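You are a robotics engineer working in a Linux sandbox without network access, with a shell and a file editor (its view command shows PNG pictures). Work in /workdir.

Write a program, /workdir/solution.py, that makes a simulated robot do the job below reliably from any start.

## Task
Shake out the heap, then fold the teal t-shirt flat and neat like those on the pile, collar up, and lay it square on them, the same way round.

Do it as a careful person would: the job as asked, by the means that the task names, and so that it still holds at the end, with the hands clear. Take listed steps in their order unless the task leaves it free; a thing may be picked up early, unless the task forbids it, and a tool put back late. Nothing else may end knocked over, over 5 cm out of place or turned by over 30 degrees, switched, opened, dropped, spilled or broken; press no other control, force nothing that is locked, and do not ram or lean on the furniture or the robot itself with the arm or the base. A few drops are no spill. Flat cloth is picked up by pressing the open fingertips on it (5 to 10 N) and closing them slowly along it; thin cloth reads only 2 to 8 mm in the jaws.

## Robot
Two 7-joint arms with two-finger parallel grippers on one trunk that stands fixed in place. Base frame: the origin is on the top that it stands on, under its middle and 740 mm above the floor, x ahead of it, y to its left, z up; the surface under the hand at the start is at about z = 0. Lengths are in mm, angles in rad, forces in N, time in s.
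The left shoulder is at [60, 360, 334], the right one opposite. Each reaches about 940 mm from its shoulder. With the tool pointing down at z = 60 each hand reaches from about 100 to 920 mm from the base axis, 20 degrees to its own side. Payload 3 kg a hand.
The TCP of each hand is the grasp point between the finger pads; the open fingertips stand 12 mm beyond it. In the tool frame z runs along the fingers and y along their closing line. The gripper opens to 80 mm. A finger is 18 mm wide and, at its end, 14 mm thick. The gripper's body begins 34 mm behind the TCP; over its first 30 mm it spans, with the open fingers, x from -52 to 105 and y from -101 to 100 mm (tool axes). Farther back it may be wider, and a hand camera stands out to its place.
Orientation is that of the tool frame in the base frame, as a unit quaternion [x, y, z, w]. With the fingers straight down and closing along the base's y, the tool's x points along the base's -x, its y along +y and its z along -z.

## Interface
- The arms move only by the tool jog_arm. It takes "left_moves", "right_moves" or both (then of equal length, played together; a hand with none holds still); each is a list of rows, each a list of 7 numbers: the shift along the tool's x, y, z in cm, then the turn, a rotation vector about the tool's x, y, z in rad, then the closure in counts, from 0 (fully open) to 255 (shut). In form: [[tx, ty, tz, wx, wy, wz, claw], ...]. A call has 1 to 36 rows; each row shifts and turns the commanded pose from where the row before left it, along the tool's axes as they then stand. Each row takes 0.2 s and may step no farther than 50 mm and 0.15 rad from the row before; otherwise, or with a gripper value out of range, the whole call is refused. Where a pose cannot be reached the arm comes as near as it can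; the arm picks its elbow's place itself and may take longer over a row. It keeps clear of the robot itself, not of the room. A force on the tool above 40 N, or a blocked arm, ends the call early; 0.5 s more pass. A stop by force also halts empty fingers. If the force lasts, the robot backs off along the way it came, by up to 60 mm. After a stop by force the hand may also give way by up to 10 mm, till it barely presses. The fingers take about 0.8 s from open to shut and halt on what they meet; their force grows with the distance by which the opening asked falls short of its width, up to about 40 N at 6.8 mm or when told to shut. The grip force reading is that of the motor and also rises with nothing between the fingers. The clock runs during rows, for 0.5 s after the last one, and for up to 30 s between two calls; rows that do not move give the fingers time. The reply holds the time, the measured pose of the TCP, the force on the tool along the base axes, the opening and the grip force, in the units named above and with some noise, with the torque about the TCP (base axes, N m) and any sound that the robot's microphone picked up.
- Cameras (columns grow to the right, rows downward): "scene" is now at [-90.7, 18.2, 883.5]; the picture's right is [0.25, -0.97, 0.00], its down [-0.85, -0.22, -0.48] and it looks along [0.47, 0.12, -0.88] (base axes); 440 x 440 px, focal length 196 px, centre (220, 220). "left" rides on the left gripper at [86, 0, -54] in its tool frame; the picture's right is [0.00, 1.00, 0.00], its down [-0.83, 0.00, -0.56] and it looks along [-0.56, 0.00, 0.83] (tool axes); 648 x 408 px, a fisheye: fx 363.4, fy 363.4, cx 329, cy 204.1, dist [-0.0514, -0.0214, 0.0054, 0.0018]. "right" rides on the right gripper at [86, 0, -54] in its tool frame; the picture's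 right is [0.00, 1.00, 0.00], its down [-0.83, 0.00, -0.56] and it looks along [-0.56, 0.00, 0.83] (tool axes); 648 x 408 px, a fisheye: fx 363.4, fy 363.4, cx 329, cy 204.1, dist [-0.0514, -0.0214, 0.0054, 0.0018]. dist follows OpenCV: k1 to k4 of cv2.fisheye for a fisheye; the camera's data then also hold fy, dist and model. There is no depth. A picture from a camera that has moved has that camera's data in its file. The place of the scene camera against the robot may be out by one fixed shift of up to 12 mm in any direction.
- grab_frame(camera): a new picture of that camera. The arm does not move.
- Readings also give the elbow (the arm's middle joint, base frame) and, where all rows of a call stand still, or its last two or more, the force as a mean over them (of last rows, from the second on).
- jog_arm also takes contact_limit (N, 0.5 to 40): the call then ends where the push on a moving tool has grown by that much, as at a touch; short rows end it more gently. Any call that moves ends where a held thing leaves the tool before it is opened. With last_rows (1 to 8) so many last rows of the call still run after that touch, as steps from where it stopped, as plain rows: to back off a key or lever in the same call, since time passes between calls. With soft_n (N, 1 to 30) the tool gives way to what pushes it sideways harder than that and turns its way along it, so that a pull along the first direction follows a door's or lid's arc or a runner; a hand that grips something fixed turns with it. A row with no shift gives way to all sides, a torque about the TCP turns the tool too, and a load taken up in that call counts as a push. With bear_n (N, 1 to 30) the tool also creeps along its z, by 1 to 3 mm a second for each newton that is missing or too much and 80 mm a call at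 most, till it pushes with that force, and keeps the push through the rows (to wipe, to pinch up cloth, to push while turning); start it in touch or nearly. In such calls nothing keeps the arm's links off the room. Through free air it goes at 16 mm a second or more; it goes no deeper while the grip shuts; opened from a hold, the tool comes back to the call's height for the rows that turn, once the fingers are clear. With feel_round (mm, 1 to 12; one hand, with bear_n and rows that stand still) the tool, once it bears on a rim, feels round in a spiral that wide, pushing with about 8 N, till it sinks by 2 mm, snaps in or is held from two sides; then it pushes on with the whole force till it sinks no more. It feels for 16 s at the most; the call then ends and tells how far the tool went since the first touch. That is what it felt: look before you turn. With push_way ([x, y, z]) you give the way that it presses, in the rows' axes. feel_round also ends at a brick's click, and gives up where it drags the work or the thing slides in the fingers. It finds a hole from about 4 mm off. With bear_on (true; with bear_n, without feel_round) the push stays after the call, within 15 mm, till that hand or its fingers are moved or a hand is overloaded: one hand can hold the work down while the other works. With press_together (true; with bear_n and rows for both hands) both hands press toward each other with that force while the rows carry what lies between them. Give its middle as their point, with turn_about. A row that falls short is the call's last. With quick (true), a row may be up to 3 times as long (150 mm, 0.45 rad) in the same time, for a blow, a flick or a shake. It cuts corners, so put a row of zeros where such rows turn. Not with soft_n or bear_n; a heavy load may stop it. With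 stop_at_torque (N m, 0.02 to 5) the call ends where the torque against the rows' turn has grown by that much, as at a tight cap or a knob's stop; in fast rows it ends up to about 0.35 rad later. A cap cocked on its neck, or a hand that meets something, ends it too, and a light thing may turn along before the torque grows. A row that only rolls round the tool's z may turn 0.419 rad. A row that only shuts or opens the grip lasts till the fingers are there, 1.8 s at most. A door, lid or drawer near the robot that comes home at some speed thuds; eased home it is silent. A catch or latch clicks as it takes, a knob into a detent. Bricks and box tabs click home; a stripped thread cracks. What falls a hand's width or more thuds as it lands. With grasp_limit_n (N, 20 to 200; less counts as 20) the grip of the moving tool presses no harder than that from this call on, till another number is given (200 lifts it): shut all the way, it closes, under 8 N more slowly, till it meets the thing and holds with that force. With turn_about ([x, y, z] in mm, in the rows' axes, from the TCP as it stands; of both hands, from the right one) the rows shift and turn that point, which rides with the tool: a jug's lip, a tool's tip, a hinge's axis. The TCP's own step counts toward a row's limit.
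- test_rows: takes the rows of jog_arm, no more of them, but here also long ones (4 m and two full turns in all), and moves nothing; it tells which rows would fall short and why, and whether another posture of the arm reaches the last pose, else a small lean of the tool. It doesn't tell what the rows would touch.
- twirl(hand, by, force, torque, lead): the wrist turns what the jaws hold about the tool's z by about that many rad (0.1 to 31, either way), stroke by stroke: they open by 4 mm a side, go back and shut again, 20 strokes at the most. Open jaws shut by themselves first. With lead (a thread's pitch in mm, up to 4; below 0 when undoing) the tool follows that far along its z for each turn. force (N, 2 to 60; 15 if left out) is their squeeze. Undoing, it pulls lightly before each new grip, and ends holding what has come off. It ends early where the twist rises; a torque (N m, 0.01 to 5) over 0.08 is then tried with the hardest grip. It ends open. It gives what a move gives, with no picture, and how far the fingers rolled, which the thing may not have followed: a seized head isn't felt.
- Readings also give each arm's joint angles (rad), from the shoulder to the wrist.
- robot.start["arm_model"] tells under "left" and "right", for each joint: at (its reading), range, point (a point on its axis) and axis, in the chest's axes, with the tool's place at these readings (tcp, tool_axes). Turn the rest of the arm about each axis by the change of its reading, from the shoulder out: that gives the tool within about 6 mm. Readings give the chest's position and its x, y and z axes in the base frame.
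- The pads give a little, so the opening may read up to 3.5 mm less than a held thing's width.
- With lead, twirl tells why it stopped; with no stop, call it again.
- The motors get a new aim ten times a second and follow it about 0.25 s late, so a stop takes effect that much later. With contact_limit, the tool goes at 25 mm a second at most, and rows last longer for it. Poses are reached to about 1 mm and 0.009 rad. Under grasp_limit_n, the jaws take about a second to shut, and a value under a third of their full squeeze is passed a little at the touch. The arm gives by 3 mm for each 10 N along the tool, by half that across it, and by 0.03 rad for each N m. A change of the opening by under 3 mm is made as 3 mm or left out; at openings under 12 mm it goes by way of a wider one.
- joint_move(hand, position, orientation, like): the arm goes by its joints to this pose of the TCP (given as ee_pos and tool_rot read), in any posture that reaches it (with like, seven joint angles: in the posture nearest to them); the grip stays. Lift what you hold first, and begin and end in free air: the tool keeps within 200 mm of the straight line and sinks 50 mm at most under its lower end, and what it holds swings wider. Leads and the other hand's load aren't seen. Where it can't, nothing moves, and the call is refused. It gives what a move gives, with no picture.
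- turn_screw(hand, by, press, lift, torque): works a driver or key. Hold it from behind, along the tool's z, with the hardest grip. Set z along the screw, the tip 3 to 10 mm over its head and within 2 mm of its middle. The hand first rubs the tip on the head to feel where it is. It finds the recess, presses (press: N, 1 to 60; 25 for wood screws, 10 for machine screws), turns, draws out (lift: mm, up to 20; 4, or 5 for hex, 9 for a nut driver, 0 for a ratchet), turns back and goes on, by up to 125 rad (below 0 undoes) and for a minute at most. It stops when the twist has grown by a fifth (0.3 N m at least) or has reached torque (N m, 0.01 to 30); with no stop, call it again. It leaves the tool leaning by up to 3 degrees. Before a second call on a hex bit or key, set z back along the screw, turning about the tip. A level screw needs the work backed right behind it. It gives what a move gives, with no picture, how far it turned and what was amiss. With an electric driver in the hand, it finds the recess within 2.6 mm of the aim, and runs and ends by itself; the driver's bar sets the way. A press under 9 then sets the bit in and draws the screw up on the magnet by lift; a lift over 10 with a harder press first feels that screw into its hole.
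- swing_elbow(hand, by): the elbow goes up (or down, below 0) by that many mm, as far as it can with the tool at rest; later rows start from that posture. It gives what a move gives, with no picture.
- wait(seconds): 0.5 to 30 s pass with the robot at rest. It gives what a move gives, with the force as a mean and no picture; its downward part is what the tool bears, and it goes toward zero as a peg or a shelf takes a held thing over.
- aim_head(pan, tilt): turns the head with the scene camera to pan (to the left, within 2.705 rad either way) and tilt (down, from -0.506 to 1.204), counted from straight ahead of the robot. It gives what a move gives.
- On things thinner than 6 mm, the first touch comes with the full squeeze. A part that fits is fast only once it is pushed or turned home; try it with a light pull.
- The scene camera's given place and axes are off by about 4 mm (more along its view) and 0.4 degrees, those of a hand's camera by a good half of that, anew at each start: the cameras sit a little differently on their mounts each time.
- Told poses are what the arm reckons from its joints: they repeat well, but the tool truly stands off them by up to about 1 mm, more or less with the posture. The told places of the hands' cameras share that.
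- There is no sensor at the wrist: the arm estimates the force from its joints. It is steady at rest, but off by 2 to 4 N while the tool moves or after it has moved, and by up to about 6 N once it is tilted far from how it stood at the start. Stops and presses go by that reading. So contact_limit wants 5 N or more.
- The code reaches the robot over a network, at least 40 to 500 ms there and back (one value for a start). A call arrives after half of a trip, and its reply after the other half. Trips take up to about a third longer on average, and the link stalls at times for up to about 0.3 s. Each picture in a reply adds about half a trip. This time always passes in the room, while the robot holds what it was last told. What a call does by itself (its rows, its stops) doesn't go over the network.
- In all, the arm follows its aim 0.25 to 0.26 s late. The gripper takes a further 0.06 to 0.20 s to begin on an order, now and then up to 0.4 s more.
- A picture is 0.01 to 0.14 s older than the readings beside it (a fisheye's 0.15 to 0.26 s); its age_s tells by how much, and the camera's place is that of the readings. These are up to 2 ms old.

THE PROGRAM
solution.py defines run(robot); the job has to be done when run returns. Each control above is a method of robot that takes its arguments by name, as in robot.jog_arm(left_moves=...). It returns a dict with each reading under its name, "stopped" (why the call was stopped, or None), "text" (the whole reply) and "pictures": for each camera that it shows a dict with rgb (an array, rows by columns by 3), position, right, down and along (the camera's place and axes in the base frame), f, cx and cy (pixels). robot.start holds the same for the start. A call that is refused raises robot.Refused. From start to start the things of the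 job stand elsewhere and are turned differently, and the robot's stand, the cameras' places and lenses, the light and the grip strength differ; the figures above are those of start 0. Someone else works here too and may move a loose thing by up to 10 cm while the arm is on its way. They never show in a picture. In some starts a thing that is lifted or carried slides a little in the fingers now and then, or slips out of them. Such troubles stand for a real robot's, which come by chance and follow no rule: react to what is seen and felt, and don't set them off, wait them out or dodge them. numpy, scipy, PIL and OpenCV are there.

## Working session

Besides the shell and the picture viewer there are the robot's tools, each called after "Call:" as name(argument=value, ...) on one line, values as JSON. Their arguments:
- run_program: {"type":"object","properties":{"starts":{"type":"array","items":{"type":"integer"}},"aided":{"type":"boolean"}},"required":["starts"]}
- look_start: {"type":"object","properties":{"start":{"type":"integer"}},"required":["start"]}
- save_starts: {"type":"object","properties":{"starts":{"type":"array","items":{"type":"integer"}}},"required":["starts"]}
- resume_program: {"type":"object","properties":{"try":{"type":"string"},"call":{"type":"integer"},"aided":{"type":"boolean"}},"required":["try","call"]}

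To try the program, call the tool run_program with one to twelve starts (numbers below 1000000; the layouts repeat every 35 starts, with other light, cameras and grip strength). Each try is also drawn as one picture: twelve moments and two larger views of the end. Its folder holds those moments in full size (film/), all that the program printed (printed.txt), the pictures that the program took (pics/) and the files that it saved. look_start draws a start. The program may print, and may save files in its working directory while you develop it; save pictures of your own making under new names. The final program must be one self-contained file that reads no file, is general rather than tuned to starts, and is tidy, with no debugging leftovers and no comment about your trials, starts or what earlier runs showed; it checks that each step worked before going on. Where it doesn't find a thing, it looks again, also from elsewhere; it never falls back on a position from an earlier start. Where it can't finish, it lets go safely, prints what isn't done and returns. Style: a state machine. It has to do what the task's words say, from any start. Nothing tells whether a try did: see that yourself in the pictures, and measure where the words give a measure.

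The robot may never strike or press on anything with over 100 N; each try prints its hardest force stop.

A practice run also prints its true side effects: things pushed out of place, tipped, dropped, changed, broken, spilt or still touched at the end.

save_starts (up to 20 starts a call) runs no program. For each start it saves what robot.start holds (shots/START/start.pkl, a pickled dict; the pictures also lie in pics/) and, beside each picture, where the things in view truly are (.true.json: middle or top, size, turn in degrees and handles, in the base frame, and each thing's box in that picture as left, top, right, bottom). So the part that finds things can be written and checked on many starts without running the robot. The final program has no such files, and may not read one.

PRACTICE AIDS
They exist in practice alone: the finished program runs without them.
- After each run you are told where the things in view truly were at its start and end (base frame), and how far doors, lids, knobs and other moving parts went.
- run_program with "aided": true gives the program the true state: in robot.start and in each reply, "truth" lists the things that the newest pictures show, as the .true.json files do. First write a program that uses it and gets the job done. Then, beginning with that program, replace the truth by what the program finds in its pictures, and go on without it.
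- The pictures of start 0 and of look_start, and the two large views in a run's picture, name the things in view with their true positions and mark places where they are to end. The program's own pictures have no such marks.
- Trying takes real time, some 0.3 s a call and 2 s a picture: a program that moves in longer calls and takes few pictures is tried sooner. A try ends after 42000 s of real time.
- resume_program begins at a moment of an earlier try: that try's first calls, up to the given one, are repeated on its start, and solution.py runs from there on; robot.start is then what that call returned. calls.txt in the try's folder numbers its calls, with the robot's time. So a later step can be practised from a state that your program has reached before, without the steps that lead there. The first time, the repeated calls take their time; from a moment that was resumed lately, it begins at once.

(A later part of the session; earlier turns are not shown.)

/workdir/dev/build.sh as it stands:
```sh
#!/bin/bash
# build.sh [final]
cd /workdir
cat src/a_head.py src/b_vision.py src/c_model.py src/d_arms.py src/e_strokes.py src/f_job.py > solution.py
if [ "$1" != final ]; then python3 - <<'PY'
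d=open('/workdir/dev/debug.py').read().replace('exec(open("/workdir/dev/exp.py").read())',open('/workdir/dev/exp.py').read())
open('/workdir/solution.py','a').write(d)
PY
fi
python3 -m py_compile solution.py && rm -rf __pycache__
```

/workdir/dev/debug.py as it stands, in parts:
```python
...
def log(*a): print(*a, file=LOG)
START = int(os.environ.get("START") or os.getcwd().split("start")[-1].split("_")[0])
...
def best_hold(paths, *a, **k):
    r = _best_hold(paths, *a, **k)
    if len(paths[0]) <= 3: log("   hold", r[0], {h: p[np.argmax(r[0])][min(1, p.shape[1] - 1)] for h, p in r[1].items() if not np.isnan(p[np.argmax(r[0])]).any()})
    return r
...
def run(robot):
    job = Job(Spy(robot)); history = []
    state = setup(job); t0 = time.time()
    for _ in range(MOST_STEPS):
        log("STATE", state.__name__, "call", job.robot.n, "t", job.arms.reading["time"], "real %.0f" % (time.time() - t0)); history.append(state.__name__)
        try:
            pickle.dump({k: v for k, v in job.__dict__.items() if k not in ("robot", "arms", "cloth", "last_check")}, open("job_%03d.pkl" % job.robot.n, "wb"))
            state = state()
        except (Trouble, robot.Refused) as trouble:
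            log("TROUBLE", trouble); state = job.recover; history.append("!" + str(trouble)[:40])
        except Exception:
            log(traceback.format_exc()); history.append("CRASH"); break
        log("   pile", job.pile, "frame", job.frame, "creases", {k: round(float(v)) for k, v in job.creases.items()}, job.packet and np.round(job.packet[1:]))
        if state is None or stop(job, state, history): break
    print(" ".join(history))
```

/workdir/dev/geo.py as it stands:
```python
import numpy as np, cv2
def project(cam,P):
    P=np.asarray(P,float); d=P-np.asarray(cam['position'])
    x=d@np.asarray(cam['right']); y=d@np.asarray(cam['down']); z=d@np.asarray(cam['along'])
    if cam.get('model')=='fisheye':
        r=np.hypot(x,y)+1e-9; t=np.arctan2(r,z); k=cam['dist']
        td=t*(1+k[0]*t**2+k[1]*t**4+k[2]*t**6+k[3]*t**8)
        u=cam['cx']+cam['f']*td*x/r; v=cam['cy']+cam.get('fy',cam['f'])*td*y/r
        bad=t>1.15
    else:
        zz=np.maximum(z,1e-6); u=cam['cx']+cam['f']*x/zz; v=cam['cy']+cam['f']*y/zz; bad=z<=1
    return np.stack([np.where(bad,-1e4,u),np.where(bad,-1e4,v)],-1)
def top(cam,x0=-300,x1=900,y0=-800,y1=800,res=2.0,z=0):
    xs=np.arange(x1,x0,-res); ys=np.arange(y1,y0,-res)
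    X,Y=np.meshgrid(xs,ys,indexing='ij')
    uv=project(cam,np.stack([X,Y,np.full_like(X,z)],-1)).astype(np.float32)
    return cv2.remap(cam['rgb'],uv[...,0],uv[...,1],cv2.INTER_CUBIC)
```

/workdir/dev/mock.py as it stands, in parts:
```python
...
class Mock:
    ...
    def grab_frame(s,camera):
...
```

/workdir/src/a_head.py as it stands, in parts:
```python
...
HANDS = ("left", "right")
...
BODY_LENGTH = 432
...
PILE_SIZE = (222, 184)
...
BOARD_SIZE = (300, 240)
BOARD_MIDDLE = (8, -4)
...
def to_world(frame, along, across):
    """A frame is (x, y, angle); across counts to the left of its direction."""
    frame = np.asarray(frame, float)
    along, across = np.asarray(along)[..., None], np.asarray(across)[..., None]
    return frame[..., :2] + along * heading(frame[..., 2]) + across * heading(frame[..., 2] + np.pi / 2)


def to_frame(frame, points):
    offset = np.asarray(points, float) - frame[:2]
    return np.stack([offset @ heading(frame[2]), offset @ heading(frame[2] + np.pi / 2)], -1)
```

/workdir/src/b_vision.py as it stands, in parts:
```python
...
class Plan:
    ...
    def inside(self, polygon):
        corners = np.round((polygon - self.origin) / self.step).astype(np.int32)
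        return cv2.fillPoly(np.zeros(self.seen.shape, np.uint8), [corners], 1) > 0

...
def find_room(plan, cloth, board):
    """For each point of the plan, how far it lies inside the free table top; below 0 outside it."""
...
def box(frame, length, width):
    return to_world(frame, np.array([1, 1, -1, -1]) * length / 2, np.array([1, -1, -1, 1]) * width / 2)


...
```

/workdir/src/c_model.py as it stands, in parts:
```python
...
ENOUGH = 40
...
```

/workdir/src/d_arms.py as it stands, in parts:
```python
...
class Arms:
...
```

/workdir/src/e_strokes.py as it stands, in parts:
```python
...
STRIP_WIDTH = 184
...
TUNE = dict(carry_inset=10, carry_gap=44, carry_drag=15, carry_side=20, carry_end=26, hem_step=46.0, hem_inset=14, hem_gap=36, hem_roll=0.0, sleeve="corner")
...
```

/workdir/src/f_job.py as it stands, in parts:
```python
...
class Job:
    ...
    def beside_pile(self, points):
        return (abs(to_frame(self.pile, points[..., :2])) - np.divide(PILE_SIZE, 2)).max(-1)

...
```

```bash
cd /workdir && cat src/f_job.py
```

```text
# ---------------------------------------------------------------- the job
# Outlines of one half of the shirt: (along, across, how far that point has to lie inside the table's edge).

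LINE_OUTLINE = [(10, 0, 20), (50, 90, 20), (180, 90, 0), (320, 60, 0)]
SPREAD_OUTLINE = [(0, 0, 35), (0, 160, 35), (150, 160, 0), (300, 215, -20), (330, 100, -20), (330, 0, -20)]
FLAT_OUTLINE = [(0, 0, 10), (0, 160, 15), (125, 160, -10), (ARMPIT, 195, -15), (*CUFF, -10), (380, 160, -30),
                (BODY_LENGTH, 50, -30), (BODY_LENGTH, 0, -30)]


class Job:
    def __init__(self, robot):
        self.robot = robot
        self.arms = Arms(robot, self.above_pile)
        self.pile = None          # frame: its middle, pointing from the collar to the fold
        self.home = None          # where the pile belongs, while its board is slid aside
        self.table = self.room = None
        self.places = None        # frames where the shirt can be folded, and their scores
        self.where = None         # about where the shirt is
        self.cloth = None         # the last look at it
        self.frame = None         # its frame, once it lies flat
        self.creases = {}         # sides that are folded in: sign -> half width
        self.packet = None        # frame and width of the folded shirt
        self.tip_way = 0.0        # the way in which the tip pointed that one hand holds
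        self.turnovers = 0        # since it was last shaken out
        self.tucks = 0
        self.last_check = self.survey
        self.missing = "the shirt is not folded"

    # ------------------------------------------------------------ looking

    def beside_pile(self, points):
        return (abs(to_frame(self.pile, points[..., :2])) - np.divide(PILE_SIZE, 2)).max(-1)

    def above_pile(self, points):
        """How far points of a hand are clear of the table and the pile, counted double."""
        if self.pile is None:
            return 2 * points[..., 2]
        return 2 * np.maximum(self.beside_pile(points), points[..., 2] - PILE_TOP + 4)

    def room_at(self, points):
        return self.table.sample(self.room, points)

    def photograph(self, centre, height):
        """A picture from above a place, by a hand that holds nothing."""
        arms, options = self.arms, []
        free = [hand for hand in HANDS if not arms.holds(hand)]
        for hand, yaw, lower, aside in itertools.product(free, (0, 0.4, -0.4), (0, 60, 120), (0, 80, 160)):
            pose = np.array([centre[0] + 25, centre[1] + aside * SIDE[hand], height - lower, yaw, 0.45, 0])
            pose[:3] -= CAMERA_MOUNT @ tool_axes(pose)
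            other = OTHER[hand]
            balls, slack = arm_shape(hand, pose, self.above_pile)
            others, _ = arm_shape(other, PARKED[other] if other in free else arms.pose[other], self.above_pile)
            cost = 10 * abs(yaw) + (lower + aside) / 8 + norm(pose[:3] - arms.pose[hand][:3]) / 200
            options.append((min(slack, clearance(balls, others), ENOUGH) - cost, hand, pose))
        _, hand, pose = max(options, key=lambda option: option[0])
        arms.travel({h: pose if h == hand else PARKED[h] for h in free}, claw=0)
        if len(free) == 2:
            arms.straighten(free)
        return self.robot.grab_frame(camera=hand)["pictures"][hand]

    def overview(self):
        """The whole table in the scene camera, with the arms out of the way."""
        self.arms.travel(PARKED, claw=0)
        self.robot.aim_head(pan=0.0, tilt=0.95)
        return [self.robot.grab_frame(camera="scene")["pictures"]["scene"]]

    def shirt_in(self, cameras, centre, reach, step=2.0):
        """The largest piece of teal that is not the pile, or None."""
        plan = Plan(cameras, centre, reach, 5.0, step)
        corners = box(self.pile, *np.add(PILE_SIZE, 24))
        hidden = [corners]
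        for camera in cameras:
            eye = np.asarray(camera["position"])
            hidden.append(eye[:2] + (corners - eye[:2]) * (eye[2] - 5) / (eye[2] - PILE_TOP))
        pile = plan.inside(cv2.convexHull(np.vstack(hidden).astype(np.float32))[:, 0])
        blobs = plan.blobs(plan.teal & ~pile & (self.room_at(plan.points) > -150), 2500)
        return Cloth(plan, blobs[0]) if blobs else None

    def look(self, height=600, whole=True):
        """Look at the shirt; again from elsewhere if it is not, or not wholly, in the picture."""
        cameras, centre = [], self.where
        for _ in range(3):
            cameras.append(self.photograph(centre, height))
            cloth = self.shirt_in(cameras, self.where, 430)
            if cloth is None:
                if not whole:
                    break
                afar = self.shirt_in(self.overview(), (400, 0), 800, 5.0)
                if afar is None:
                    break
                cameras, centre, self.where = [], afar.middle, afar.middle
                continue
            cut = cloth.mask & cloth.plan.grown(~cloth.plan.seen, 6)
            if not whole or not cut.any():
                break
            centre = (cloth.middle + cloth.plan.points[cut].mean(0)) / 2
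        if cloth is None:
            raise Trouble("the shirt is not to be seen")
        self.cloth, self.where = cloth, (cloth.outline.min(0) + cloth.outline.max(0)) / 2
        return cloth

    def find_pile(self, near):
        """Measure the pile from above, if it is about there and nothing lies on it; tell whether it was."""
        for _ in range(2):
            plan = Plan([self.photograph(near, 450)], near, 300, PILE_TOP - 12, 1.5)
            blobs = [plan.hull(blob) for blob in plan.blobs(plan.teal, 12000)]
            blob = min(blobs, key=lambda blob: norm(plan.points[blob].mean(0) - near), default=None)
            if blob is None or plan.area(plan.print_on(blob)) < 1500:
                return False
            near = plan.points[blob].mean(0)
            frame, *size = fit_box(plan.outline(blob), bearing(plan.points[plan.print_on(blob)].mean(0) - near))
            if abs(np.subtract(size, PILE_SIZE)).max() < 15 and plan.seen[plan.grown(blob, 6)].all():
                self.pile = frame
                return True
        return False

    # ------------------------------------------------------------ choosing places and hands

    def fit(self, frames, outline):
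        """About 0 for frames at which an outline lies well on the table and clear of the pile, else less."""
        outline = np.r_[outline, np.add(outline[1:], outline[:-1]) / 2]
        along, across, margin = np.r_[outline, outline * (1, -1, 1)].T
        points = to_world(frames[:, None], along, across)
        room = np.minimum(self.room_at(points) - margin, self.beside_pile(points) - 35)
        return (np.minimum(room.min(-1), 0) + 0.8 * np.minimum(room - 30, 0).mean(-1)
                - 0.03 * norm(points.mean(1) - (420, 0)))

    def choose(self, paths, bonus=0, **options):
        """The best candidate among strokes, as its number and the poses of the hands that take part."""
        scores, poses = best_hold(paths, self.above_pile, **options)
        best = np.argmax(scores + bonus)
        if scores[best] < -15:
            raise Trouble("the arms cannot reach")
        return best, {hand: way[best] for hand, way in poses.items() if not np.isnan(way[best]).any()}

    def shift_needed(self):
        """How far to its right the pile has to be slid for both hands to lay the shirt on it."""
        shifts = np.r_[0, np.arange(40, 300, 20)]
        piles = np.c_[to_world(self.pile, 0 * shifts, -shifts), self.pile[2] + 0 * shifts]
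        paths = [path[:, 6:] for path in carry_strokes(piles, piles, STRIP_WIDTH - 40)]
        scores, _ = best_hold(paths, lambda points: 2 * points[..., 2], hands=HANDS)
        return shifts[np.argmax(np.minimum(scores, 25) - 0.04 * shifts - 6 * (shifts > 0))]

    def folding_slack(self, frames):
        """How well the arms reach every fold of a shirt that lies flat at these frames."""
        fold = BODY_LENGTH - PACKET_LENGTH
        pile = np.r_[to_world(self.pile, 0, -self.shift_needed()), self.pile[2]]
        carry = carry_strokes(np.c_[to_world(frames, fold, 0), frames[:, 2]], pile, STRIP_WIDTH - 40)
        scores = [best_hold([path[:, 1:8] for path in carry], self.above_pile, hands=HANDS)[0],
                  best_hold(half_strokes(frames, [(10, 70), (10, -70)], fold), self.above_pile, hands=HANDS)[0]]
        for sign in (1, -1):
            strokes = side_strokes(frames, sign, (14, 146), (335, 195), STRIP_WIDTH / 2)
            scores.append(best_hold(strokes, self.above_pile, side_turns(sign))[0])
        return np.min(scores, 0) + 0.05 * (np.sum(scores, 0) - len(scores) * ENOUGH)

    def hem_slack(self, frames):
        """How well the arms can lay a shirt out by its hem at these frames."""
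        stops = ((BODY_LENGTH + 20, 480), (230, 230), (14, PRESS))
        paths = [stroke(*[(to_world(frames, along, across), height, frames[:, 2]) for along, height in stops])
                 for across in (146, -146)]
        return best_hold(paths, self.above_pile)[0]

    def find_places(self):
        """Where the shirt can be laid flat so that every fold is in reach."""
        frames, scores = search(lambda frames: self.fit(frames, FLAT_OUTLINE),
                                lambda frames: np.minimum(self.hem_slack(frames), self.folding_slack(frames)),
                                self.pile[2] + np.radians(np.arange(-90, 91, 10)))
        self.places = frames[:300], scores[:300]

    def hem_corner(self, sign, inset=14):
        """Where to pinch the hem's corner on one side, in the shirt's frame."""
        local = to_frame(self.frame, self.cloth.outline)
        local = local[local[:, 0] < 120]
        return local[np.argmax(sign * local[:, 1] - local[:, 0])] + (inset, -14 * sign)

    # ------------------------------------------------------------ moves that several states share

    def lay(self, stops, hanging, step=46.0):
        """Lift the cloth by the first way points until it hangs still, lay it out and let go."""
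        self.arms.move(part(stops, 0, hanging), step=step, rest=3)
        self.arms.check_hold(stops)
        self.arms.move(part(stops, hanging, -2), step=step)
        self.arms.let_go(part(stops, -2))

    def flip(self, stops, opening):
        self.arms.pinch(stops, opening)
        self.arms.move(part(stops, 2, -2), step=32.0)
        self.arms.check_hold(stops)
        self.arms.let_go(part(stops, -2))

    def slide_board(self, distance):
        options = []
        for hand, facing, turns in itertools.product(HANDS, (1, -1), (-1, 0, 1)):
            poses = push_poses(self.pile, distance, facing) + (0, 0, 0, 2 * np.pi * turns, 0, 0)
            slack = arm_shape(hand, poses, lambda points: ENOUGH + points[..., 2])[1].min()
            options.append((min(slack, 15) + 2 * facing, hand, poses))
        score, hand, poses = max(options, key=lambda option: option[0])
        if score < -10:
            raise Trouble("the pile's board is out of reach")
        self.arms.travel({hand: poses[0], OTHER[hand]: PARKED[OTHER[hand]]}, claw=0)
        self.arms.move({hand: poses[1:2]}, step=30.0)
        self.arms.move({hand: poses[2:3]}, step=6.0)
        self.arms.move({hand: poses[3:4]}, step=12.0, rest=1)
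        self.pile = np.r_[to_world(self.pile, 0, distance), self.pile[2]]
        self.arms.move({hand: poses[4:]}, step=25.0)

    # ------------------------------------------------------------ states: shaking out

    def survey(self):
        """Find the pile, the heap and the free part of the table."""
        self.table = plan = Plan(self.overview(), (400, 0), 800, 0.0, 5.0)
        blobs = [blob for blob in plan.blobs(plan.teal, 8000) if 100 < plan.points[blob].mean(0)[0] < 800][:2]
        blobs.sort(key=lambda blob: -plan.area(plan.print_on(plan.hull(blob))))
        for pile, heap in itertools.permutations(blobs, 2):
            if self.find_pile(plan.points[pile].mean(0)):
                self.where = plan.points[heap].mean(0)
                board = np.r_[to_world(self.pile, *BOARD_MIDDLE), self.pile[2]]
                self.room = find_room(plan, heap, plan.inside(box(board, *np.add(BOARD_SIZE, 10))))
                self.find_places()
                return self.assess
        raise Trouble("the heap and the pile are not both to be seen")

    def assess(self):
        """See how far the shirt lies open, and go on from there."""
        self.last_check, self.creases, self.tucks = self.assess, {}, 0
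        cloth = self.look()
        frame, misfit = cloth.find_hem()
        if misfit > 8:
            return self.pick_up
        self.frame = cloth.squared(frame, {1: BODY_WIDTH / 2, -1: BODY_WIDTH / 2})
        collar = cloth.collar(self.frame)[:, 0]
        shoulders = cloth.end(self.frame, 1, (-130, -90, 90, 130)) - collar.max() + (47, 27, 27, 47)
        short = max(BODY_LENGTH - 25 - collar.min(), np.ptp(collar), -shoulders.min())
        if cloth.print_shows or misfit > 7 or short > 16 + 2 * self.turnovers or self.folding_slack(self.frame[None]) < -15:
            return self.turn_over
        return self.fold_side

    def pick_up(self):
        """Pinch the tip that sticks out farthest."""
        cloth = self.cloth
        reach = norm(cloth.outline - cloth.middle) + np.minimum(self.room_at(cloth.outline), 0)
        hand = "right" if self.pile[1] > 0 else "left"
        for _ in range(4):
            tip, way = cloth.tip(reach)
            grip = (tip - 22 * way)[None]
            path = stroke((grip, 170, bearing(way)), (grip, PRESS, bearing(way)), (grip, 330, bearing(way)))
            for hands in ([hand], [OTHER[hand]]):
                scores, poses = best_hold([path], self.above_pile, [(0, 0.5, -0.5)], hands)
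                if scores[0] > 0:
                    self.arms.pinch({hands[0]: poses[hands[0]][0]}, 40)
                    self.tip_way = bearing(way)
                    return self.shake
            reach[norm(cloth.outline - tip) < 60] = -np.inf
        raise Trouble("no tip of the shirt is in reach")

    def shake(self):
        """Shake the shirt out from one hand and draw it along the table, so that its far tip shows."""
        arms = self.arms
        self.last_check, self.turnovers = self.assess, 0
        hand = next(hand for hand in HANDS if arms.holds(hand))
        held = arms.pose[hand]
        closing = self.tip_way + wrap(held[3] + np.pi / 2 - self.tip_way, np.pi)

        def draw(frames):
            along = closing + wrap(frames[:, 2] + np.pi - closing)
            return stroke((held[:2], 250, closing), (frames[:, :2], 610, along), (frames[:, :2], 480, along),
                          (to_world(frames, 200, 0), 305, along), (to_world(frames, 400, 0), 130, along))

        def arms_for(frames):
            line = draw(frames)
            tip = stroke(*[(to_world(frames, 60, across), PRESS, frames[:, 2]) for across in (0, -80, 0, 80, 0)])
            drawn = best_hold([line], self.above_pile, hands=[hand], held=arms.pose)[0]
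            met = best_hold([line[:, [-1] * 5], tip], self.above_pile, [[0], (0, 0.6, -0.6)], [hand, OTHER[hand]])[0]
            return np.minimum(drawn, met) - 8 * abs(wrap(frames[:, 2] - SIDE[hand] * np.pi / 2))

        frames, _ = search(lambda frames: self.fit(frames, LINE_OUTLINE), arms_for,
                           SIDE[hand] * np.pi / 2 + np.radians(np.arange(-60, 61, 15)))
        way = self.choose([draw(frames[:1])], hands=[hand], held=arms.pose)[1][hand]
        arms.travel({OTHER[hand]: PARKED[OTHER[hand]]}, claw=0)
        arms.move({hand: [way[0], raised(way[1], -70)]})
        with contextlib.suppress(FellShort):
            arms.play({hand: raised(way[1], np.array([0, -70, 0, -70, 0, -70, -70, -70]))}, quick=True)
        arms.check_hold([hand])
        arms.move({hand: way[2:]})
        self.where = to_world(frames[0], 100, 0)
        return self.spread

    def spread(self):
        """Take the far tip as well, spread the shirt between both hands and lay it down."""
        arms = self.arms
        holder = next(hand for hand in HANDS if arms.holds(hand))
        hand, held = OTHER[holder], arms.pose[holder]
        cloth = self.look(430, whole=False)
        line = np.r_[held[:2], bearing(cloth.middle - held[:2])]
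        along, across = to_frame(line, cloth.outline).T
        tip, way = cloth.tip(along - 0.3 * abs(across))
        grip = (tip - 16 * way)[None]
        path = stroke((grip, CLEAR, bearing(way)), (grip, PRESS + 6, bearing(way)))
        kept = stroke(*[(held[None, :2], held[2], held[3] + np.pi / 2)] * 2)
        _, stops = self.choose([kept, path], turns=[[0], (0, 0.6, -0.6)], hands=[holder, hand])
        arms.pinch({hand: stops[hand]}, 40)

        grips = [arms.pose[hand][:2] for hand in HANDS]
        closing = [arms.pose[hand][3] + np.pi / 2 for hand in HANDS]
        wanted = self.places[0][0, 2] + np.pi

        def strokes(frames):
            span = CUFF_SPAN / 2
            return [path[:, 2:] for path in lay_strokes(frames, grips, closing, 380, (-27, 320, span), (310, 35, span - 10), (-1, 1))]

        def arms_for(frames):
            corners = [stroke((to_world(frames, 14, across), PRESS, frames[:, 2])) for across in (-146, 146)]
            return np.minimum(best_hold(strokes(frames), self.above_pile, hands=HANDS, held=arms.pose)[0],
                              best_hold(corners, self.above_pile, hem_turns(), HANDS)[0]) - 15 * abs(wrap(frames[:, 2] - wanted))

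        frames, _ = search(lambda frames: self.fit(frames, SPREAD_OUTLINE), arms_for, wanted + np.radians(np.arange(-60, 61, 10)))
        self.lay(self.choose(strokes(frames[:1]), hands=HANDS, held=arms.pose)[1], 4)
        self.where = to_world(frames[0], 170, 0)
        return self.assess

    def turn_over(self):
        """Hang the shirt from its hem and lay it out on its other face: chest down at a place for folding."""
        grips = [to_world(self.frame, *self.hem_corner(sign, TUNE["hem_inset"])) for sign in (1, -1)]
        chest_up = self.cloth.print_shows or not self.turnovers
        frames, scores = self.places
        reachable = best_hold(turn_over_strokes(frames, grips, self.frame[2]), self.above_pile, hem_turns())[0] > -15
        if not chest_up or not reachable.any():
            wanted = frames[0, 2] + (0 if chest_up else np.pi)

            def arms_for(frames):
                slack = best_hold(turn_over_strokes(frames, grips, self.frame[2]), self.above_pile, hem_turns())[0]
                return np.minimum(slack, 25) - 25 * abs(wrap(frames[:, 2] - wanted))

            frames, scores = search(lambda frames: self.fit(frames, FLAT_OUTLINE), arms_for,
                                    self.frame[2] + np.radians(np.arange(80, 281, 10)))
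            frames, scores = frames[:1], scores[:1]
        try:
            best, stops = self.choose(turn_over_strokes(frames, grips, self.frame[2]), scores, turns=hem_turns())
        except Trouble:
            return self.pick_up
        self.arms.pinch(stops, TUNE["hem_gap"])
        self.turnovers += 1
        self.lay(part(stops, 2), 4, TUNE["hem_step"])
        self.where = to_world(frames[best], BODY_LENGTH / 2, 0)
        return self.assess

    # ------------------------------------------------------------ states: folding

    def fold_side(self):
        """Fold one side of the body in, with its sleeve."""
        cloth, frame = self.cloth, self.frame
        sign = -next(iter(self.creases)) if self.creases else 1 if to_frame(frame, self.pile[:2])[1] > 0 else -1
        crease = STRIP_WIDTH / 2 + (3 if self.creases else 5)
        local = to_frame(frame, cloth.outline) * (1, sign)
        sleeve = local[np.argmax(local[:, 1] + 0.7 * local[:, 0])] - (14, 16)
        if TUNE["sleeve"] == "middle":
            sleeve = local[local[:, 1] > local[:, 1].max() - 22].mean(0) - (0, 10)
        if TUNE["sleeve"] == "shoulder":
            sleeve = np.array([cloth.end(frame, 1, [sign * 150])[0] - 14, 150])
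        strokes = side_strokes(frame[None], sign, self.hem_corner(sign) * (1, sign), sleeve, crease, 10)
        self.flip(self.choose(strokes, turns=side_turns(sign))[1], 36)
        self.creases[sign] = STRIP_WIDTH / 2
        return self.check_sides

    def edges(self, sign, along):
        return self.cloth.side(self.frame, sign, along)

    def check_sides(self):
        """See that the folded sides are straight and that no sleeve sticks out."""
        self.last_check = self.check_sides
        cloth = self.look()
        widths = {sign: self.creases.get(sign, BODY_WIDTH / 2) for sign in (1, -1)}
        self.frame = cloth.squared(self.frame, widths)
        for sign, width in widths.items():
            if np.percentile(abs(self.edges(sign, np.arange(30, 220, 10)) - width), 80) > 14:
                return self.assess
        if cloth.collar(self.frame)[:, 0].min() < BODY_LENGTH - 55:
            return self.assess
        if self.stray() is not None:
            return self.tuck if self.tucks < 4 else self.assess
        return self.fold_half if len(self.creases) == 2 else self.fold_side

    def stray(self):
        """The point of a sleeve that sticks out past a folded side, or None."""
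        along = np.arange(200, 400, 4)
        for sign in self.creases:
            edges = self.edges(sign, along)
            if edges.max() > np.median(self.edges(sign, np.arange(120, 230, 10))) + 11:
                return along[edges > edges.max() - 3].mean(), sign * edges.max()
        return None

    def tuck(self):
        """Turn a stray sleeve in."""
        self.tucks += 1
        along, across = self.stray()
        path = flip_stroke(self.frame[None], (along, across - 7 * np.sign(across)), (along, 25 * np.sign(across)), 0, 48, 8)
        path[:, 1, 2] += 10
        self.flip(self.choose([path], turns=[(0, 0.4, -0.4)])[1], 30)
        return self.check_sides

    def fold_half(self):
        """Fold the hem up to the shoulders."""
        cloth, frame = self.cloth, self.frame
        crease = cloth.collar(frame)[:, 0].max() - PACKET_LENGTH
        grips = []
        for sign in (1, -1):
            across = sign * (np.median(self.edges(sign, (25, 35, 45))) - 20)
            grips.append((cloth.end(frame, -1, [across])[0] + 12, across))
        paths = half_strokes(frame[None], grips, crease, 14)
        for path in paths:
            path[:, 1, 2] += 8
        self.flip(self.choose(paths, turns=[(0, 0.4, -0.4)] * 2)[1], 42)
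        self.where = to_world(frame, crease + PACKET_LENGTH / 2, 0)
        return self.check_packet

    def check_packet(self):
        """Measure the pile anew, and see that the folded shirt is of its size."""
        self.last_check = self.check_packet
        if not self.find_pile(self.pile[:2]):
            raise Trouble("the pile is not to be seen")
        shift = self.shift_needed()
        cloth = self.look(450)
        frame, length, width = fit_box(cloth.outline, self.frame[2])
        if abs(length - PACKET_LENGTH) > 25 or abs(width - STRIP_WIDTH) > 25:
            return self.assess
        self.frame = frame
        fold = np.median(cloth.end(frame, -1, np.arange(-70, 71, 10)))
        left, right = (np.median(self.edges(sign, fold + np.arange(20, 50, 5))) for sign in (1, -1))
        self.packet = np.r_[to_world(frame, fold, (left - right) / 2), frame[2]], left + right, length, width
        self.missing = "the folded shirt is not on the pile"
        return self.bring_pile if shift and self.home is None else self.carry

    # ------------------------------------------------------------ states: onto the pile

    def bring_pile(self):
        """Slide the pile's board nearer, so that both hands reach over it."""
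        self.home = self.pile
        self.slide_board(-self.shift_needed())
        return self.check_packet

    def carry(self):
        """Lift the folded shirt by the corners of its fold and lay it on the pile, chest up."""
        frame, width = self.packet[:2]
        _, stops = self.choose(carry_strokes(frame[None], self.pile[None], width - 2 * TUNE["carry_side"]), hands=HANDS)
        self.arms.pinch(stops, TUNE["carry_gap"])
        self.lay(part(stops, 2), 5, 30.0)
        return self.check_pile

    def check_pile(self):
        self.photograph(self.pile[:2], 450)
        self.missing = None
        return None if self.home is None else self.return_pile

    def return_pile(self):
        """Slide the board back to where it was."""
        self.slide_board(to_frame(self.pile, self.home[:2])[1])
        self.home = None
        return self.check_pile

    def recover(self):
        """After trouble: keep one hand's hold if the cloth hangs from it, open the others and lift them clear."""
        arms = self.arms
        holder = next((hand for hand in HANDS if arms.holds(hand) and arms.pose[hand][2] > 200), None)
        loose = [hand for hand in HANDS if hand != holder]
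        arms.let_go({hand: raised(arms.pose[hand], max(170 - arms.pose[hand][2], 0))[None] for hand in loose}, 40)
        if holder:
            self.tip_way = arms.pose[holder][3] + np.pi / 2
            return self.shake
        for hand in loose:
            if arms.pose[hand][2] > 100:
                arms.go_upright(hand, PARKED[hand])
        return self.last_check


def run(robot):
    job = Job(robot)
    state, reason = job.survey, "too many tries"
    for _ in range(MOST_STEPS):
        try:
            state = state()
        except (Trouble, robot.Refused) as trouble:
            state, reason = job.recover, str(trouble)
        if state is None:
            break
    if job.missing:
        print(f"Not done: {job.missing} ({reason}).")
```

```bash
cd /workdir && sed -i 's/("robot", "arms", "cloth", "last_check")/("robot", "arms", "cloth", "last_check", "table")/' dev/debug.py && dev/build.sh && cat dev/mock.py dev/seq.py dev/view.py && (time python3 dev/mock.py 0 17 12 33 4 20) 2>&1 | tail -20
```

```text
"""Kinematic stand-in with synthetic pictures, to catch program errors before a real try."""
import sys, os, pickle, json, runpy, inspect, numpy as np, cv2
sys.path.insert(0,'/workdir/dev')
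from kin import *
import geo
SG={'left':1,'right':1}
class Refused(Exception): pass
def W(F,pts):
    pts=np.array(pts,float); c,s=np.cos(F[2]),np.sin(F[2]); return F[:2]+pts@np.array([[c,s],[-s,c]])
def sym(h): return list(h)+[(a,-b) for a,b in h[::-1]]
HALF=[(0,160),(250,160),(250,195),(325,225),(385,150),(412,70),(432,50),(418,0)]
FOLDED=[(0,92),(405,92),(412,70),(432,50),(418,0)]
class Mock:
    Refused=Refused
    def __init__(s,i):
        s.start=pickle.load(open(f'/workdir/shots/{i}/start.pkl','rb'))
        T=json.load(open(f'/workdir/shots/{i}/pics/000_scene.true.json'))['things']
        P=[t for t in T if t['name'].startswith('folded')]
        s.pile=np.array([*P[0]['centre'][:2],np.radians(P[0]['yaw']-90)]) if P else np.array([300,170,0.05])
        s.bg=geo.top(s.start['pictures']['scene'],-300,1100,-900,900,res=2)
        f=s.bg.astype(float); m=cv2.dilate(((f[...,1]-f[...,0])>0.12*(f[...,1]+f[...,0])).astype(np.uint8),np.ones((15,15),np.uint8))
        c=T[0]['centre']; q=s.px(np.array(c[:2])); wood=np.median(s.bg[q[1]+70:q[1]+90,q[0]-20:q[0]+20].reshape(-1,3),0)
        k=np.zeros_like(m); cv2.circle(k,tuple(map(int,q)),95,1,-1); s.bg[(m>0)&(k>0)]=wood
        cv2.fillPoly(s.bg,[s.px(W(s.pile,sym([(-160,150),(165,150)])))],tuple(map(int,wood)))
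        tip=np.array(T[0]['own_corners'][2][:2]); F=np.r_[c[:2],np.arctan2(*(tip-c[:2])[::-1])]
        s.shirt=W(F,[(130,0),(70,70),(0,85),(-100,40),(-90,-50),(0,-85),(70,-60)])
        s.p={h:np.array(s.start[h+'_ee_pos']) for h in ('left','right')}
        s.r={h:Rot.from_quat(s.start[h+'_tool_rot']) for h in s.p}
        s.q={h:np.array(s.start[h+'_joint angles']) for h in s.p}
        s.w={h:80. for h in s.p}; s.t=0; s.sides=[]; s.onpile=False
    def px(s,p): return np.stack([(900-p[...,1])/2,(1100-p[...,0])/2],-1).round().astype(np.int32)
    def reply(s):
        d=dict(s.start); d['time']=round(s.t,1); d['pictures']={}
        for h in s.p:
            d[h+'_ee_pos']=s.p[h].round(1).tolist(); d[h+'_tool_rot']=s.r[h].as_quat().tolist(); d[h+'_width']=round(s.w[h]); d[h+'_joint angles']=s.q[h].tolist()
        return d
    def jog_arm(s,left_moves=None,right_moves=None,quick=False,**kw):
        if left_moves and right_moves: assert len(left_moves)==len(right_moves)
        for h,m in (('left',left_moves),('right',right_moves)):
            if not m: continue
            assert 1<=len(m)<=36; n=len(m); json.dumps(m); bad=0
            for row in m:
                k=3 if quick else 1
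                assert np.linalg.norm(row[:3])<=5*k+1e-6 and np.linalg.norm(row[3:6])<=0.15*k+1e-6 and 0<=row[6]<=255,row
                s.p[h]=s.p[h]+s.r[h].apply(np.array(row[:3])*10); s.r[h]=s.r[h]*Rot.from_rotvec(row[3:6]); s.w[h]=max(3.,80*(1-row[6]/255))
                s.q[h],e,a=ik(h,s.p[h],s.r[h],s.q[h],it=12)
                if e>8 or a>0.05: bad=(s.p[h].round(),round(e),round(a,2),s.q[h].round(2))
            if bad: print('!!! SHORT',h,bad)
        for fr in inspect.stack():
            L=fr.frame.f_locals; fn=fr.function
            if fn=='shake' and 'frames' in L: s.shirt=W(L['frames'][0],[(55,0),(110,60),(300,70),(400,10),(300,-60),(110,-70)])
            if fn=='spread' and 'frames' in L: s.shirt=W(L['frames'][0],sym([(0,160),(250,160),(260,215),(330,230),(345,50)]))
            if fn=='turn_over' and 'best' in L: s.F=L['frames'][L['best']]; s.shirt=W(s.F,sym(HALF)); s.sides=[]
            if fn=='fold_side' and 'sign' in L and kw.get('bear_n'):
                s.sides.append(L['sign']); a,b=(FOLDED if k in s.sides else HALF for k in (1,-1)); s.shirt=W(s.F,list(a)+[(x,-y) for x,y in b[::-1]])
            if fn=='fold_half' and kw.get('bear_n'): s.shirt=W(s.F,sym([(210,92)]+FOLDED[1:]))
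            if fn=='slide_board' and 'poses' in L and np.linalg.norm(s.p[L['hand']]-L['poses'][3][:3])<3: s.pile[:2]=W(s.pile,[(0,L['distance'])])[0]
            if fn=='carry' and kw.get('bear_n'): s.shirt=None
        s.t+=0.2*n+0.8
        return s.reply()
    def grab_frame(s,camera):
        s.t+=0.3
        c=dict(s.start['pictures'][camera])
        if camera!='scene':
            R=s.r[camera]; c.update(position=s.p[camera]+R.apply([86,0,-54]),right=R.apply([0,1,0]),down=R.apply([-.83,0,-.558]),along=R.apply([-.558,0,.83]))
        im=s.bg.copy(); eye=np.array(c['position']); up=lambda p,z: eye[:2]+(p-eye[:2])*eye[2]/(eye[2]-z)
        if s.shirt is not None: cv2.fillPoly(im,[s.px(up(s.shirt,5))],(45,115,120))
        z=40 if s.shirt is not None else 62
        cv2.fillPoly(im,[s.px(up(W(s.pile,sym([(-111,45),(-92,91),(108,91)])),z))],(45,115,120))
        cv2.circle(im,tuple(map(int,s.px(up(W(s.pile,[(50,-12)])[0],z+11)))),20,(220,160,50),-1)
        H,Wd=c['rgb'].shape[:2]; u,v=np.meshgrid((np.arange(Wd)-c['cx'])/c['f'],(np.arange(H)-c['cy'])/c.get('fy',c['f']))
        if camera!='scene':
            td=np.hypot(u,v)+1e-9; t=td.copy(); k=c['dist']
            for _ in range(8): t=td/(1+k[0]*t**2+k[1]*t**4+k[2]*t**6+k[3]*t**8)
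            u,v=u/td*np.tan(t),v/td*np.tan(t)
        d=u[...,None]*np.array(c['right'])+v[...,None]*np.array(c['down'])+np.array(c['along'])
        P=eye+d*(eye[2]/np.maximum(-d[...,2:],1e-3))
        c['rgb']=cv2.remap(im,((900-P[...,1])/2).astype(np.float32),((1100-P[...,0])/2).astype(np.float32),cv2.INTER_LINEAR)
        return dict(stopped=None,pictures={camera:c})
    def aim_head(s,pan,tilt): s.t+=1; return s.reply()
    def joint_move(s,hand,position,orientation,like):
        s.p[hand]=np.array(position); s.r[hand]=Rot.from_quat(orientation); s.q[hand]=ik(hand,s.p[hand],s.r[hand],np.array(like)*SG[hand])[0]; s.t+=3; return s.reply()
    def wait(s,seconds): s.t+=seconds; return s.reply()
if __name__=='__main__':
    for i in sys.argv[1:]:
        os.makedirs(f'/tmp/mock{i}',exist_ok=True); os.chdir(f'/tmp/mock{i}'); os.environ['START']=i; print(i,end=': ')
        runpy.run_path('/workdir/solution.py')['run'](Mock(int(i)%35))
"""seq.py RUN START... : top views of each hand picture of a try, with the state it was taken in"""
import sys; sys.path.insert(0,'/workdir/dev')
from view import *
def states(run):
    out={}; st=''
    for l in open(run+'/log.txt'):
        if l.startswith('STATE'): st=l.split()[1]
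        m=re.match(r"\s+(\d+) grab_frame \{'camera': '(\w+)'",l)
        if m: out[int(m.group(1))]=(st,m.group(2))
    return out
def hand_pics(run):
    st=[(k,v) for k,v in sorted(states(run).items()) if v[1]!='scene']
    fs=[f for f in pics(run) if 'scene' not in f and not f.split('/')[-1].startswith('000')]
    return [(k,v[0],f) for (k,v),f in zip(st,fs)]
if __name__=='__main__':
    ims=[];lab=[]
    for s in sys.argv[2:]:
        run=f'/workdir/runs/{int(sys.argv[1]):03d}_start{s}'
        hp=hand_pics(run)
        for i,(k,st,f) in enumerate(hp):
            if st=='survey' or (i+1<len(hp) and hp[i+1][0]==k+2 and hp[i+1][1]==st and st!='check') or k<9: continue
            c=load(f); p=c['position']; ims.append(top(c,p[0]-300,p[0]+300,p[1]-300,p[1]+300,res=2.4)); lab.append(f'{s} {k} {st}')
    grid(ims,6,labels=lab)
import sys, json, glob, re, numpy as np, cv2
sys.path.insert(0,'/workdir/dev')
from geo import *
from PIL import Image, ImageDraw
def load(f):
    c=json.load(open(f[:-4]+'.json')); c['rgb']=np.array(Image.open(f).convert('RGB')); return c
def pics(run,cam=''):
    return sorted(f for f in glob.glob(f'{run}/pics/*{cam}.png') if re.match(r'\d+_',f.split('/')[-1]))
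def runs(n): return sorted(glob.glob(f'/workdir/runs/{int(n):03d}_*'),key=lambda s:int(re.search(r'start(\d+)',s).group(1)))
def grid(ims,cols,out='/tmp/a.png',labels=None,scale=1):
    ims=[Image.fromarray(i) if isinstance(i,np.ndarray) else i for i in ims]
    if scale!=1: ims=[i.resize((int(i.width*scale),int(i.height*scale)),Image.BICUBIC) for i in ims]
    w=max(i.width for i in ims); h=max(i.height for i in ims)
    W=Image.new('RGB',(w*cols,h*((len(ims)+cols-1)//cols)))
    for k,i in enumerate(ims):
        i=i.copy()
        if labels: ImageDraw.Draw(i).text((3,3),str(labels[k]),fill='red',font_size=16)
        W.paste(i,(w*(k%cols),h*(k//cols)))
    W.save(out)
0: survey assess pick_up shake spread assess turn_over assess fold_side check_sides fold_side check_sides fold_half check_packet bring_pile check_packet !the pile is not to be seen recover check_packet !the pile is not to be seen recover check_packet !the pile is not to be seen
17: survey assess pick_up shake spread assess turn_over assess fold_side check_sides fold_side check_sides fold_half check_packet bring_pile check_packet carry check_pile return_pile check_pile
12: survey assess pick_up shake spread assess turn_over assess fold_side check_sides fold_side check_sides fold_half check_packet bring_pile check_packet !the pile is not to be seen recover check_packet !the pile is not to be seen recover check_packet !the pile is not to be seen
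33: survey assess pick_up shake spread assess turn_over assess fold_side check_sides fold_side check_sides fold_half check_packet carry check_pile
4: survey assess pick_up shake spread assess turn_over assess fold_side check_sides fold_side check_sides fold_half check_packet carry check_pile
20: survey assess pick_up shake spread assess turn_over assess fold_side check_sides fold_side check_sides fold_half check_packet carry check_pile

real	1m37.250s
user	1m35.652s
sys	0m1.148s
```

```bash
cd /workdir && for i in 0 12 17; do grep -v "jog\|hold\|search" /tmp/mock$i/log.txt | tail -22 | cut -c1-220; echo; done
```

```text
   73 grab_frame {'camera': 'left'}
   75 grab_frame {'camera': 'left'}
TROUBLE the pile is not to be seen
   pile [567.42 213.47   0.17] frame [568.78  26.47   0.01] creases {1: 92, -1: 92} [184. 222. 185.]
STATE recover call 75 t 159.2 real 16
   78 joint_move {'hand': 'left', 'position': [340.0, 540.0, 380.0], 'like': [-0.5713374798336268, 0.0, 0.0, 2.0, 0.0, 1.5, -0.2713374798336268], 'orientation': [-0.14943813247359922, 0.9887710779360424, 0.0, 0.0]}
   79 joint_move {'hand': 'right', 'position': [340.0, -540.0, 380.0], 'like': [-0.5713374798336268, 0.0, 0.0, 2.0, 0.0, 1.5, -0.2713374798336268], 'orientation': [0.14943813247359922, 0.9887710779360424, 0.0, -0.0]}
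   pile [567.42 213.47   0.17] frame [568.78  26.47   0.01] creases {1: 92, -1: 92} [184. 222. 185.]
STATE check_packet call 79 t 167.5 real 16
   81 grab_frame {'camera': 'left'}
   83 grab_frame {'camera': 'left'}
TROUBLE the pile is not to be seen
   pile [567.42 213.47   0.17] frame [568.78  26.47   0.01] creases {1: 92, -1: 92} [184. 222. 185.]
STATE recover call 83 t 172.0 real 17
   86 joint_move {'hand': 'left', 'position': [340.0, 540.0, 380.0], 'like': [-0.5713374798336268, 0.0, 0.0, 2.0, 0.0, 1.5, -0.2713374798336268], 'orientation': [-0.14943813247359922, 0.9887710779360424, 0.0, 0.0]}
   87 joint_move {'hand': 'right', 'position': [340.0, -540.0, 380.0], 'like': [-0.5713374798336268, 0.0, 0.0, 2.0, 0.0, 1.5, -0.2713374798336268], 'orientation': [0.14943813247359922, 0.9887710779360424, 0.0, -0.0]}
   pile [567.42 213.47   0.17] frame [568.78  26.47   0.01] creases {1: 92, -1: 92} [184. 222. 185.]
STATE check_packet call 87 t 180.3 real 17
   89 grab_frame {'camera': 'left'}
   91 grab_frame {'camera': 'left'}
TROUBLE the pile is not to be seen
   pile [567.42 213.47   0.17] frame [568.78  26.47   0.01] creases {1: 92, -1: 92} [184. 222. 185.]

   71 grab_frame {'camera': 'left'}
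   73 grab_frame {'camera': 'left'}
TROUBLE the pile is not to be seen
   pile [527.02 203.52   0.41] frame [563.92  28.8    0.03] creases {1: 92, -1: 92} [184. 222. 186.]
STATE recover call 73 t 157.1 real 16
   76 joint_move {'hand': 'left', 'position': [340.0, 540.0, 380.0], 'like': [-0.5713374798336268, 0.0, 0.0, 2.0, 0.0, 1.5, -0.2713374798336268], 'orientation': [-0.14943813247359922, 0.9887710779360424, 0.0, 0.0]}
   77 joint_move {'hand': 'right', 'position': [340.0, -540.0, 380.0], 'like': [-0.5713374798336268, 0.0, 0.0, 2.0, 0.0, 1.5, -0.2713374798336268], 'orientation': [0.14943813247359922, 0.9887710779360424, 0.0, -0.0]}
   pile [527.02 203.52   0.41] frame [563.92  28.8    0.03] creases {1: 92, -1: 92} [184. 222. 186.]
STATE check_packet call 77 t 165.4 real 16
   79 grab_frame {'camera': 'left'}
   81 grab_frame {'camera': 'left'}
TROUBLE the pile is not to be seen
   pile [527.02 203.52   0.41] frame [563.92  28.8    0.03] creases {1: 92, -1: 92} [184. 222. 186.]
STATE recover call 81 t 169.7 real 17
   84 joint_move {'hand': 'left', 'position': [340.0, 540.0, 380.0], 'like': [-0.5713374798336268, 0.0, 0.0, 2.0, 0.0, 1.5, -0.2713374798336268], 'orientation': [-0.14943813247359922, 0.9887710779360424, 0.0, 0.0]}
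   85 joint_move {'hand': 'right', 'position': [340.0, -540.0, 380.0], 'like': [-0.5713374798336268, 0.0, 0.0, 2.0, 0.0, 1.5, -0.2713374798336268], 'orientation': [0.14943813247359922, 0.9887710779360424, 0.0, -0.0]}
   pile [527.02 203.52   0.41] frame [563.92  28.8    0.03] creases {1: 92, -1: 92} [184. 222. 186.]
STATE check_packet call 85 t 178.0 real 17
   87 grab_frame {'camera': 'left'}
   89 grab_frame {'camera': 'left'}
TROUBLE the pile is not to be seen
   pile [527.02 203.52   0.41] frame [563.92  28.8    0.03] creases {1: 92, -1: 92} [184. 222. 186.]

STATE fold_half call 56 t 114.6 real 15
   pile [545.65 507.85   0.07] frame [256.31 -17.44   0.01] creases {1: 92, -1: 92} None
STATE check_packet call 62 t 128.5 real 15
   64 grab_frame {'camera': 'left'}
   66 grab_frame {'camera': 'right'}
   pile [545.53 507.87   0.07] frame [574.31 -14.43   0.03] creases {1: 92, -1: 92} [184. 219. 186.]
STATE bring_pile call 66 t 136.6 real 15
   pile [564.64 228.52   0.07] frame [574.31 -14.43   0.03] creases {1: 92, -1: 92} [184. 219. 186.]
STATE check_packet call 71 t 152.5 real 16
   73 grab_frame {'camera': 'left'}
   75 grab_frame {'camera': 'right'}
   pile [565.48 228.83   0.07] frame [574.31 -14.43   0.03] creases {1: 92, -1: 92} [184. 219. 186.]
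STATE carry call 75 t 160.6 real 16
   pile [565.48 228.83   0.07] frame [574.31 -14.43   0.03] creases {1: 92, -1: 92} [184. 219. 186.]
STATE check_pile call 82 t 180.5 real 16
   84 grab_frame {'camera': 'left'}
   pile [565.48 228.83   0.07] frame [574.31 -14.43   0.03] creases {1: 92, -1: 92} [184. 219. 186.]
STATE return_pile call 84 t 185.3 real 16
   pile [545.61 507.87   0.07] frame [574.31 -14.43   0.03] creases {1: 92, -1: 92} [184. 219. 186.]
STATE check_pile call 89 t 200.4 real 16
   91 grab_frame {'camera': 'left'}
   pile [545.61 507.87   0.07] frame [574.31 -14.43   0.03] creases {1: 92, -1: 92} [184. 219. 186.]
```

```bash
cd /workdir && python3 - <<'E'
import re
p='src/a_head.py'; s=open(p).read()
s+='''

def beside(frame, size, points):
    """How far points lie outside a rectangle of this size round the frame's origin."""
    return (abs(to_frame(frame, points[..., :2])) - np.divide(size, 2)).max(-1)


def board_under(pile):
    return np.r_[to_world(pile, *BOARD_MIDDLE), pile[2]]
'''
open(p,'w').write(s)
p='src/f_job.py'; s=open(p).read()
s=s.replace('''    def beside_pile(self, points):
        return (abs(to_frame(self.pile, points[..., :2])) - np.divide(PILE_SIZE, 2)).max(-1)

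''','')
s=s.replace("self.beside_pile(points)","beside(self.pile, PILE_SIZE, points)")
s=s.replace('''        scores = [best_hold([path[:, 1:8] for path in carry], self.above_pile, hands=HANDS)[0],
''','''        packet = to_world(frames[:, None], np.linspace(fold, BODY_LENGTH, 5).repeat(2), np.tile((0.5, -0.5), 5) * STRIP_WIDTH)
        scores = [np.minimum(2 * beside(board_under(pile), BOARD_SIZE, packet).min(-1) - 40, ENOUGH),
                  best_hold([path[:, 1:8] for path in carry], self.above_pile, hands=HANDS)[0],
''')
s=s.replace('''                board = np.r_[to_world(self.pile, *BOARD_MIDDLE), self.pile[2]]
                self.room = find_room(plan, heap, plan.inside(box(board, *np.add(BOARD_SIZE, 10))))
''','''                self.room = find_room(plan, heap, beside(board_under(self.pile), BOARD_SIZE, plan.points) < 5)
''')
open(p,'w').write(s)
E
cat > dev/exp.py <<'E'
ORDER = [0, 3, 4, 5, 7, 9, 10, 12, 14, 15, 16, 17]
K = ORDER.index(START % 35) if START % 35 in ORDER else 0
TUNE.update(hem_inset=(14, 8, 4)[K % 3], hem_gap=(36, 30, 30)[K % 3], hem_roll=(0.0, 0.35)[K // 6],
            sleeve=("corner", "middle", "shoulder")[K // 2 % 3],
            carry_drag=(0, 15, 30)[(K + K // 3) % 3], carry_inset=(10, 18)[K % 2], carry_gap=(44, 60)[K // 2 % 2])
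log(TUNE)
_hold = Arms.check_hold
def check_hold(s, hands):
    import inspect
    if any(f.function == "carry" for f in inspect.stack()): s.robot.grab_frame(camera="scene")
    _hold(s, hands)
Arms.check_hold = check_hold
_pile = Job.check_pile
def check_pile(s):
    s.robot.grab_frame(camera="scene")
    return _pile(s)
Job.check_pile = check_pile
def stop(job, state, history): return len(history) > 30 or sum(h[0] == "!" for h in history) > 2
E
dev/build.sh && (python3 dev/mock.py 0 17 12 3 5 7 > /tmp/m1.txt 2>&1 & python3 dev/mock.py 9 10 14 15 16 4 > /tmp/m2.txt 2>&1; wait; cat /tmp/m1.txt /tmp/m2.txt; for i in 0 3 4 5 7 9 10 12 14 15 16 17; do grep -m1 search /tmp/mock$i/log.txt; done)
```

```text
0: survey assess pick_up shake spread assess turn_over assess fold_side check_sides fold_side check_sides fold_half check_packet bring_pile check_packet carry check_pile return_pile check_pile
17: survey assess pick_up shake spread assess turn_over assess fold_side check_sides fold_side check_sides fold_half check_packet bring_pile check_packet carry check_pile return_pile check_pile
12: survey assess pick_up shake spread assess turn_over assess fold_side check_sides fold_side check_sides fold_half check_packet bring_pile check_packet carry check_pile return_pile check_pile
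3: survey assess pick_up shake spread assess turn_over assess fold_side check_sides fold_side check_sides fold_half check_packet carry check_pile
5: survey assess pick_up shake spread assess turn_over assess fold_side check_sides fold_side check_sides fold_half check_packet bring_pile check_packet carry check_pile return_pile check_pile
7: !!! SHORT right (array([ 243., -129.,   79.]), 9, 0.01, array([ 0.8 , -0.02,  0.1 ,  3.01,  0.01,  0.16, -0.66]))
survey assess pick_up shake spread assess turn_over assess fold_side check_sides fold_side check_sides fold_half check_packet bring_pile check_packet carry check_pile return_pile check_pile
9: survey assess pick_up shake spread assess turn_over assess fold_side check_sides fold_side check_sides fold_half check_packet carry check_pile
10: survey assess pick_up shake spread assess turn_over assess fold_side check_sides fold_side check_sides fold_half check_packet carry check_pile
14: survey assess pick_up shake spread assess turn_over assess fold_side check_sides fold_side check_sides fold_half check_packet bring_pile check_packet carry check_pile return_pile check_pile
15: survey assess pick_up shake spread assess turn_over assess fold_side check_sides fold_side check_sides fold_half check_packet bring_pile check_packet carry check_pile return_pile check_pile
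16: survey assess pick_up shake spread assess turn_over assess fold_side check_sides fold_side check_sides fold_half check_packet bring_pile check_packet carry check_pile return_pile check_pile
4: survey assess pick_up shake spread assess turn_over assess fold_side check_sides fold_side check_sides fold_half check_packet carry check_pile
   search [217.3  -21.03  -0.21] 26.1 cpu 10.0
   search [236.62  -4.41  -0.11] 29.5 cpu 9.2
   search [ 294.3  -284.45    0.38] 18.2 cpu 8.0
   search [240.   -20.     0.05] 30.2 cpu 10.3
   search [214.08 -49.5    0.26] 28.0 cpu 9.0
   search [213.57   0.67  -0.25] 27.4 cpu 9.0
   search [193.33  -8.94  -0.3 ] 26.7 cpu 9.4
   search [180.38  -6.03  -0.34] 24.9 cpu 10.9
   search [239.43  29.43  -0.16] 30.2 cpu 10.0
   search [239.27  29.08  -0.16] 30.2 cpu 10.2
   search [239.71 -20.28   0.08] 29.7 cpu 9.7
   search [264.61 -29.98  -0.06] 29.0 cpu 10.0
```

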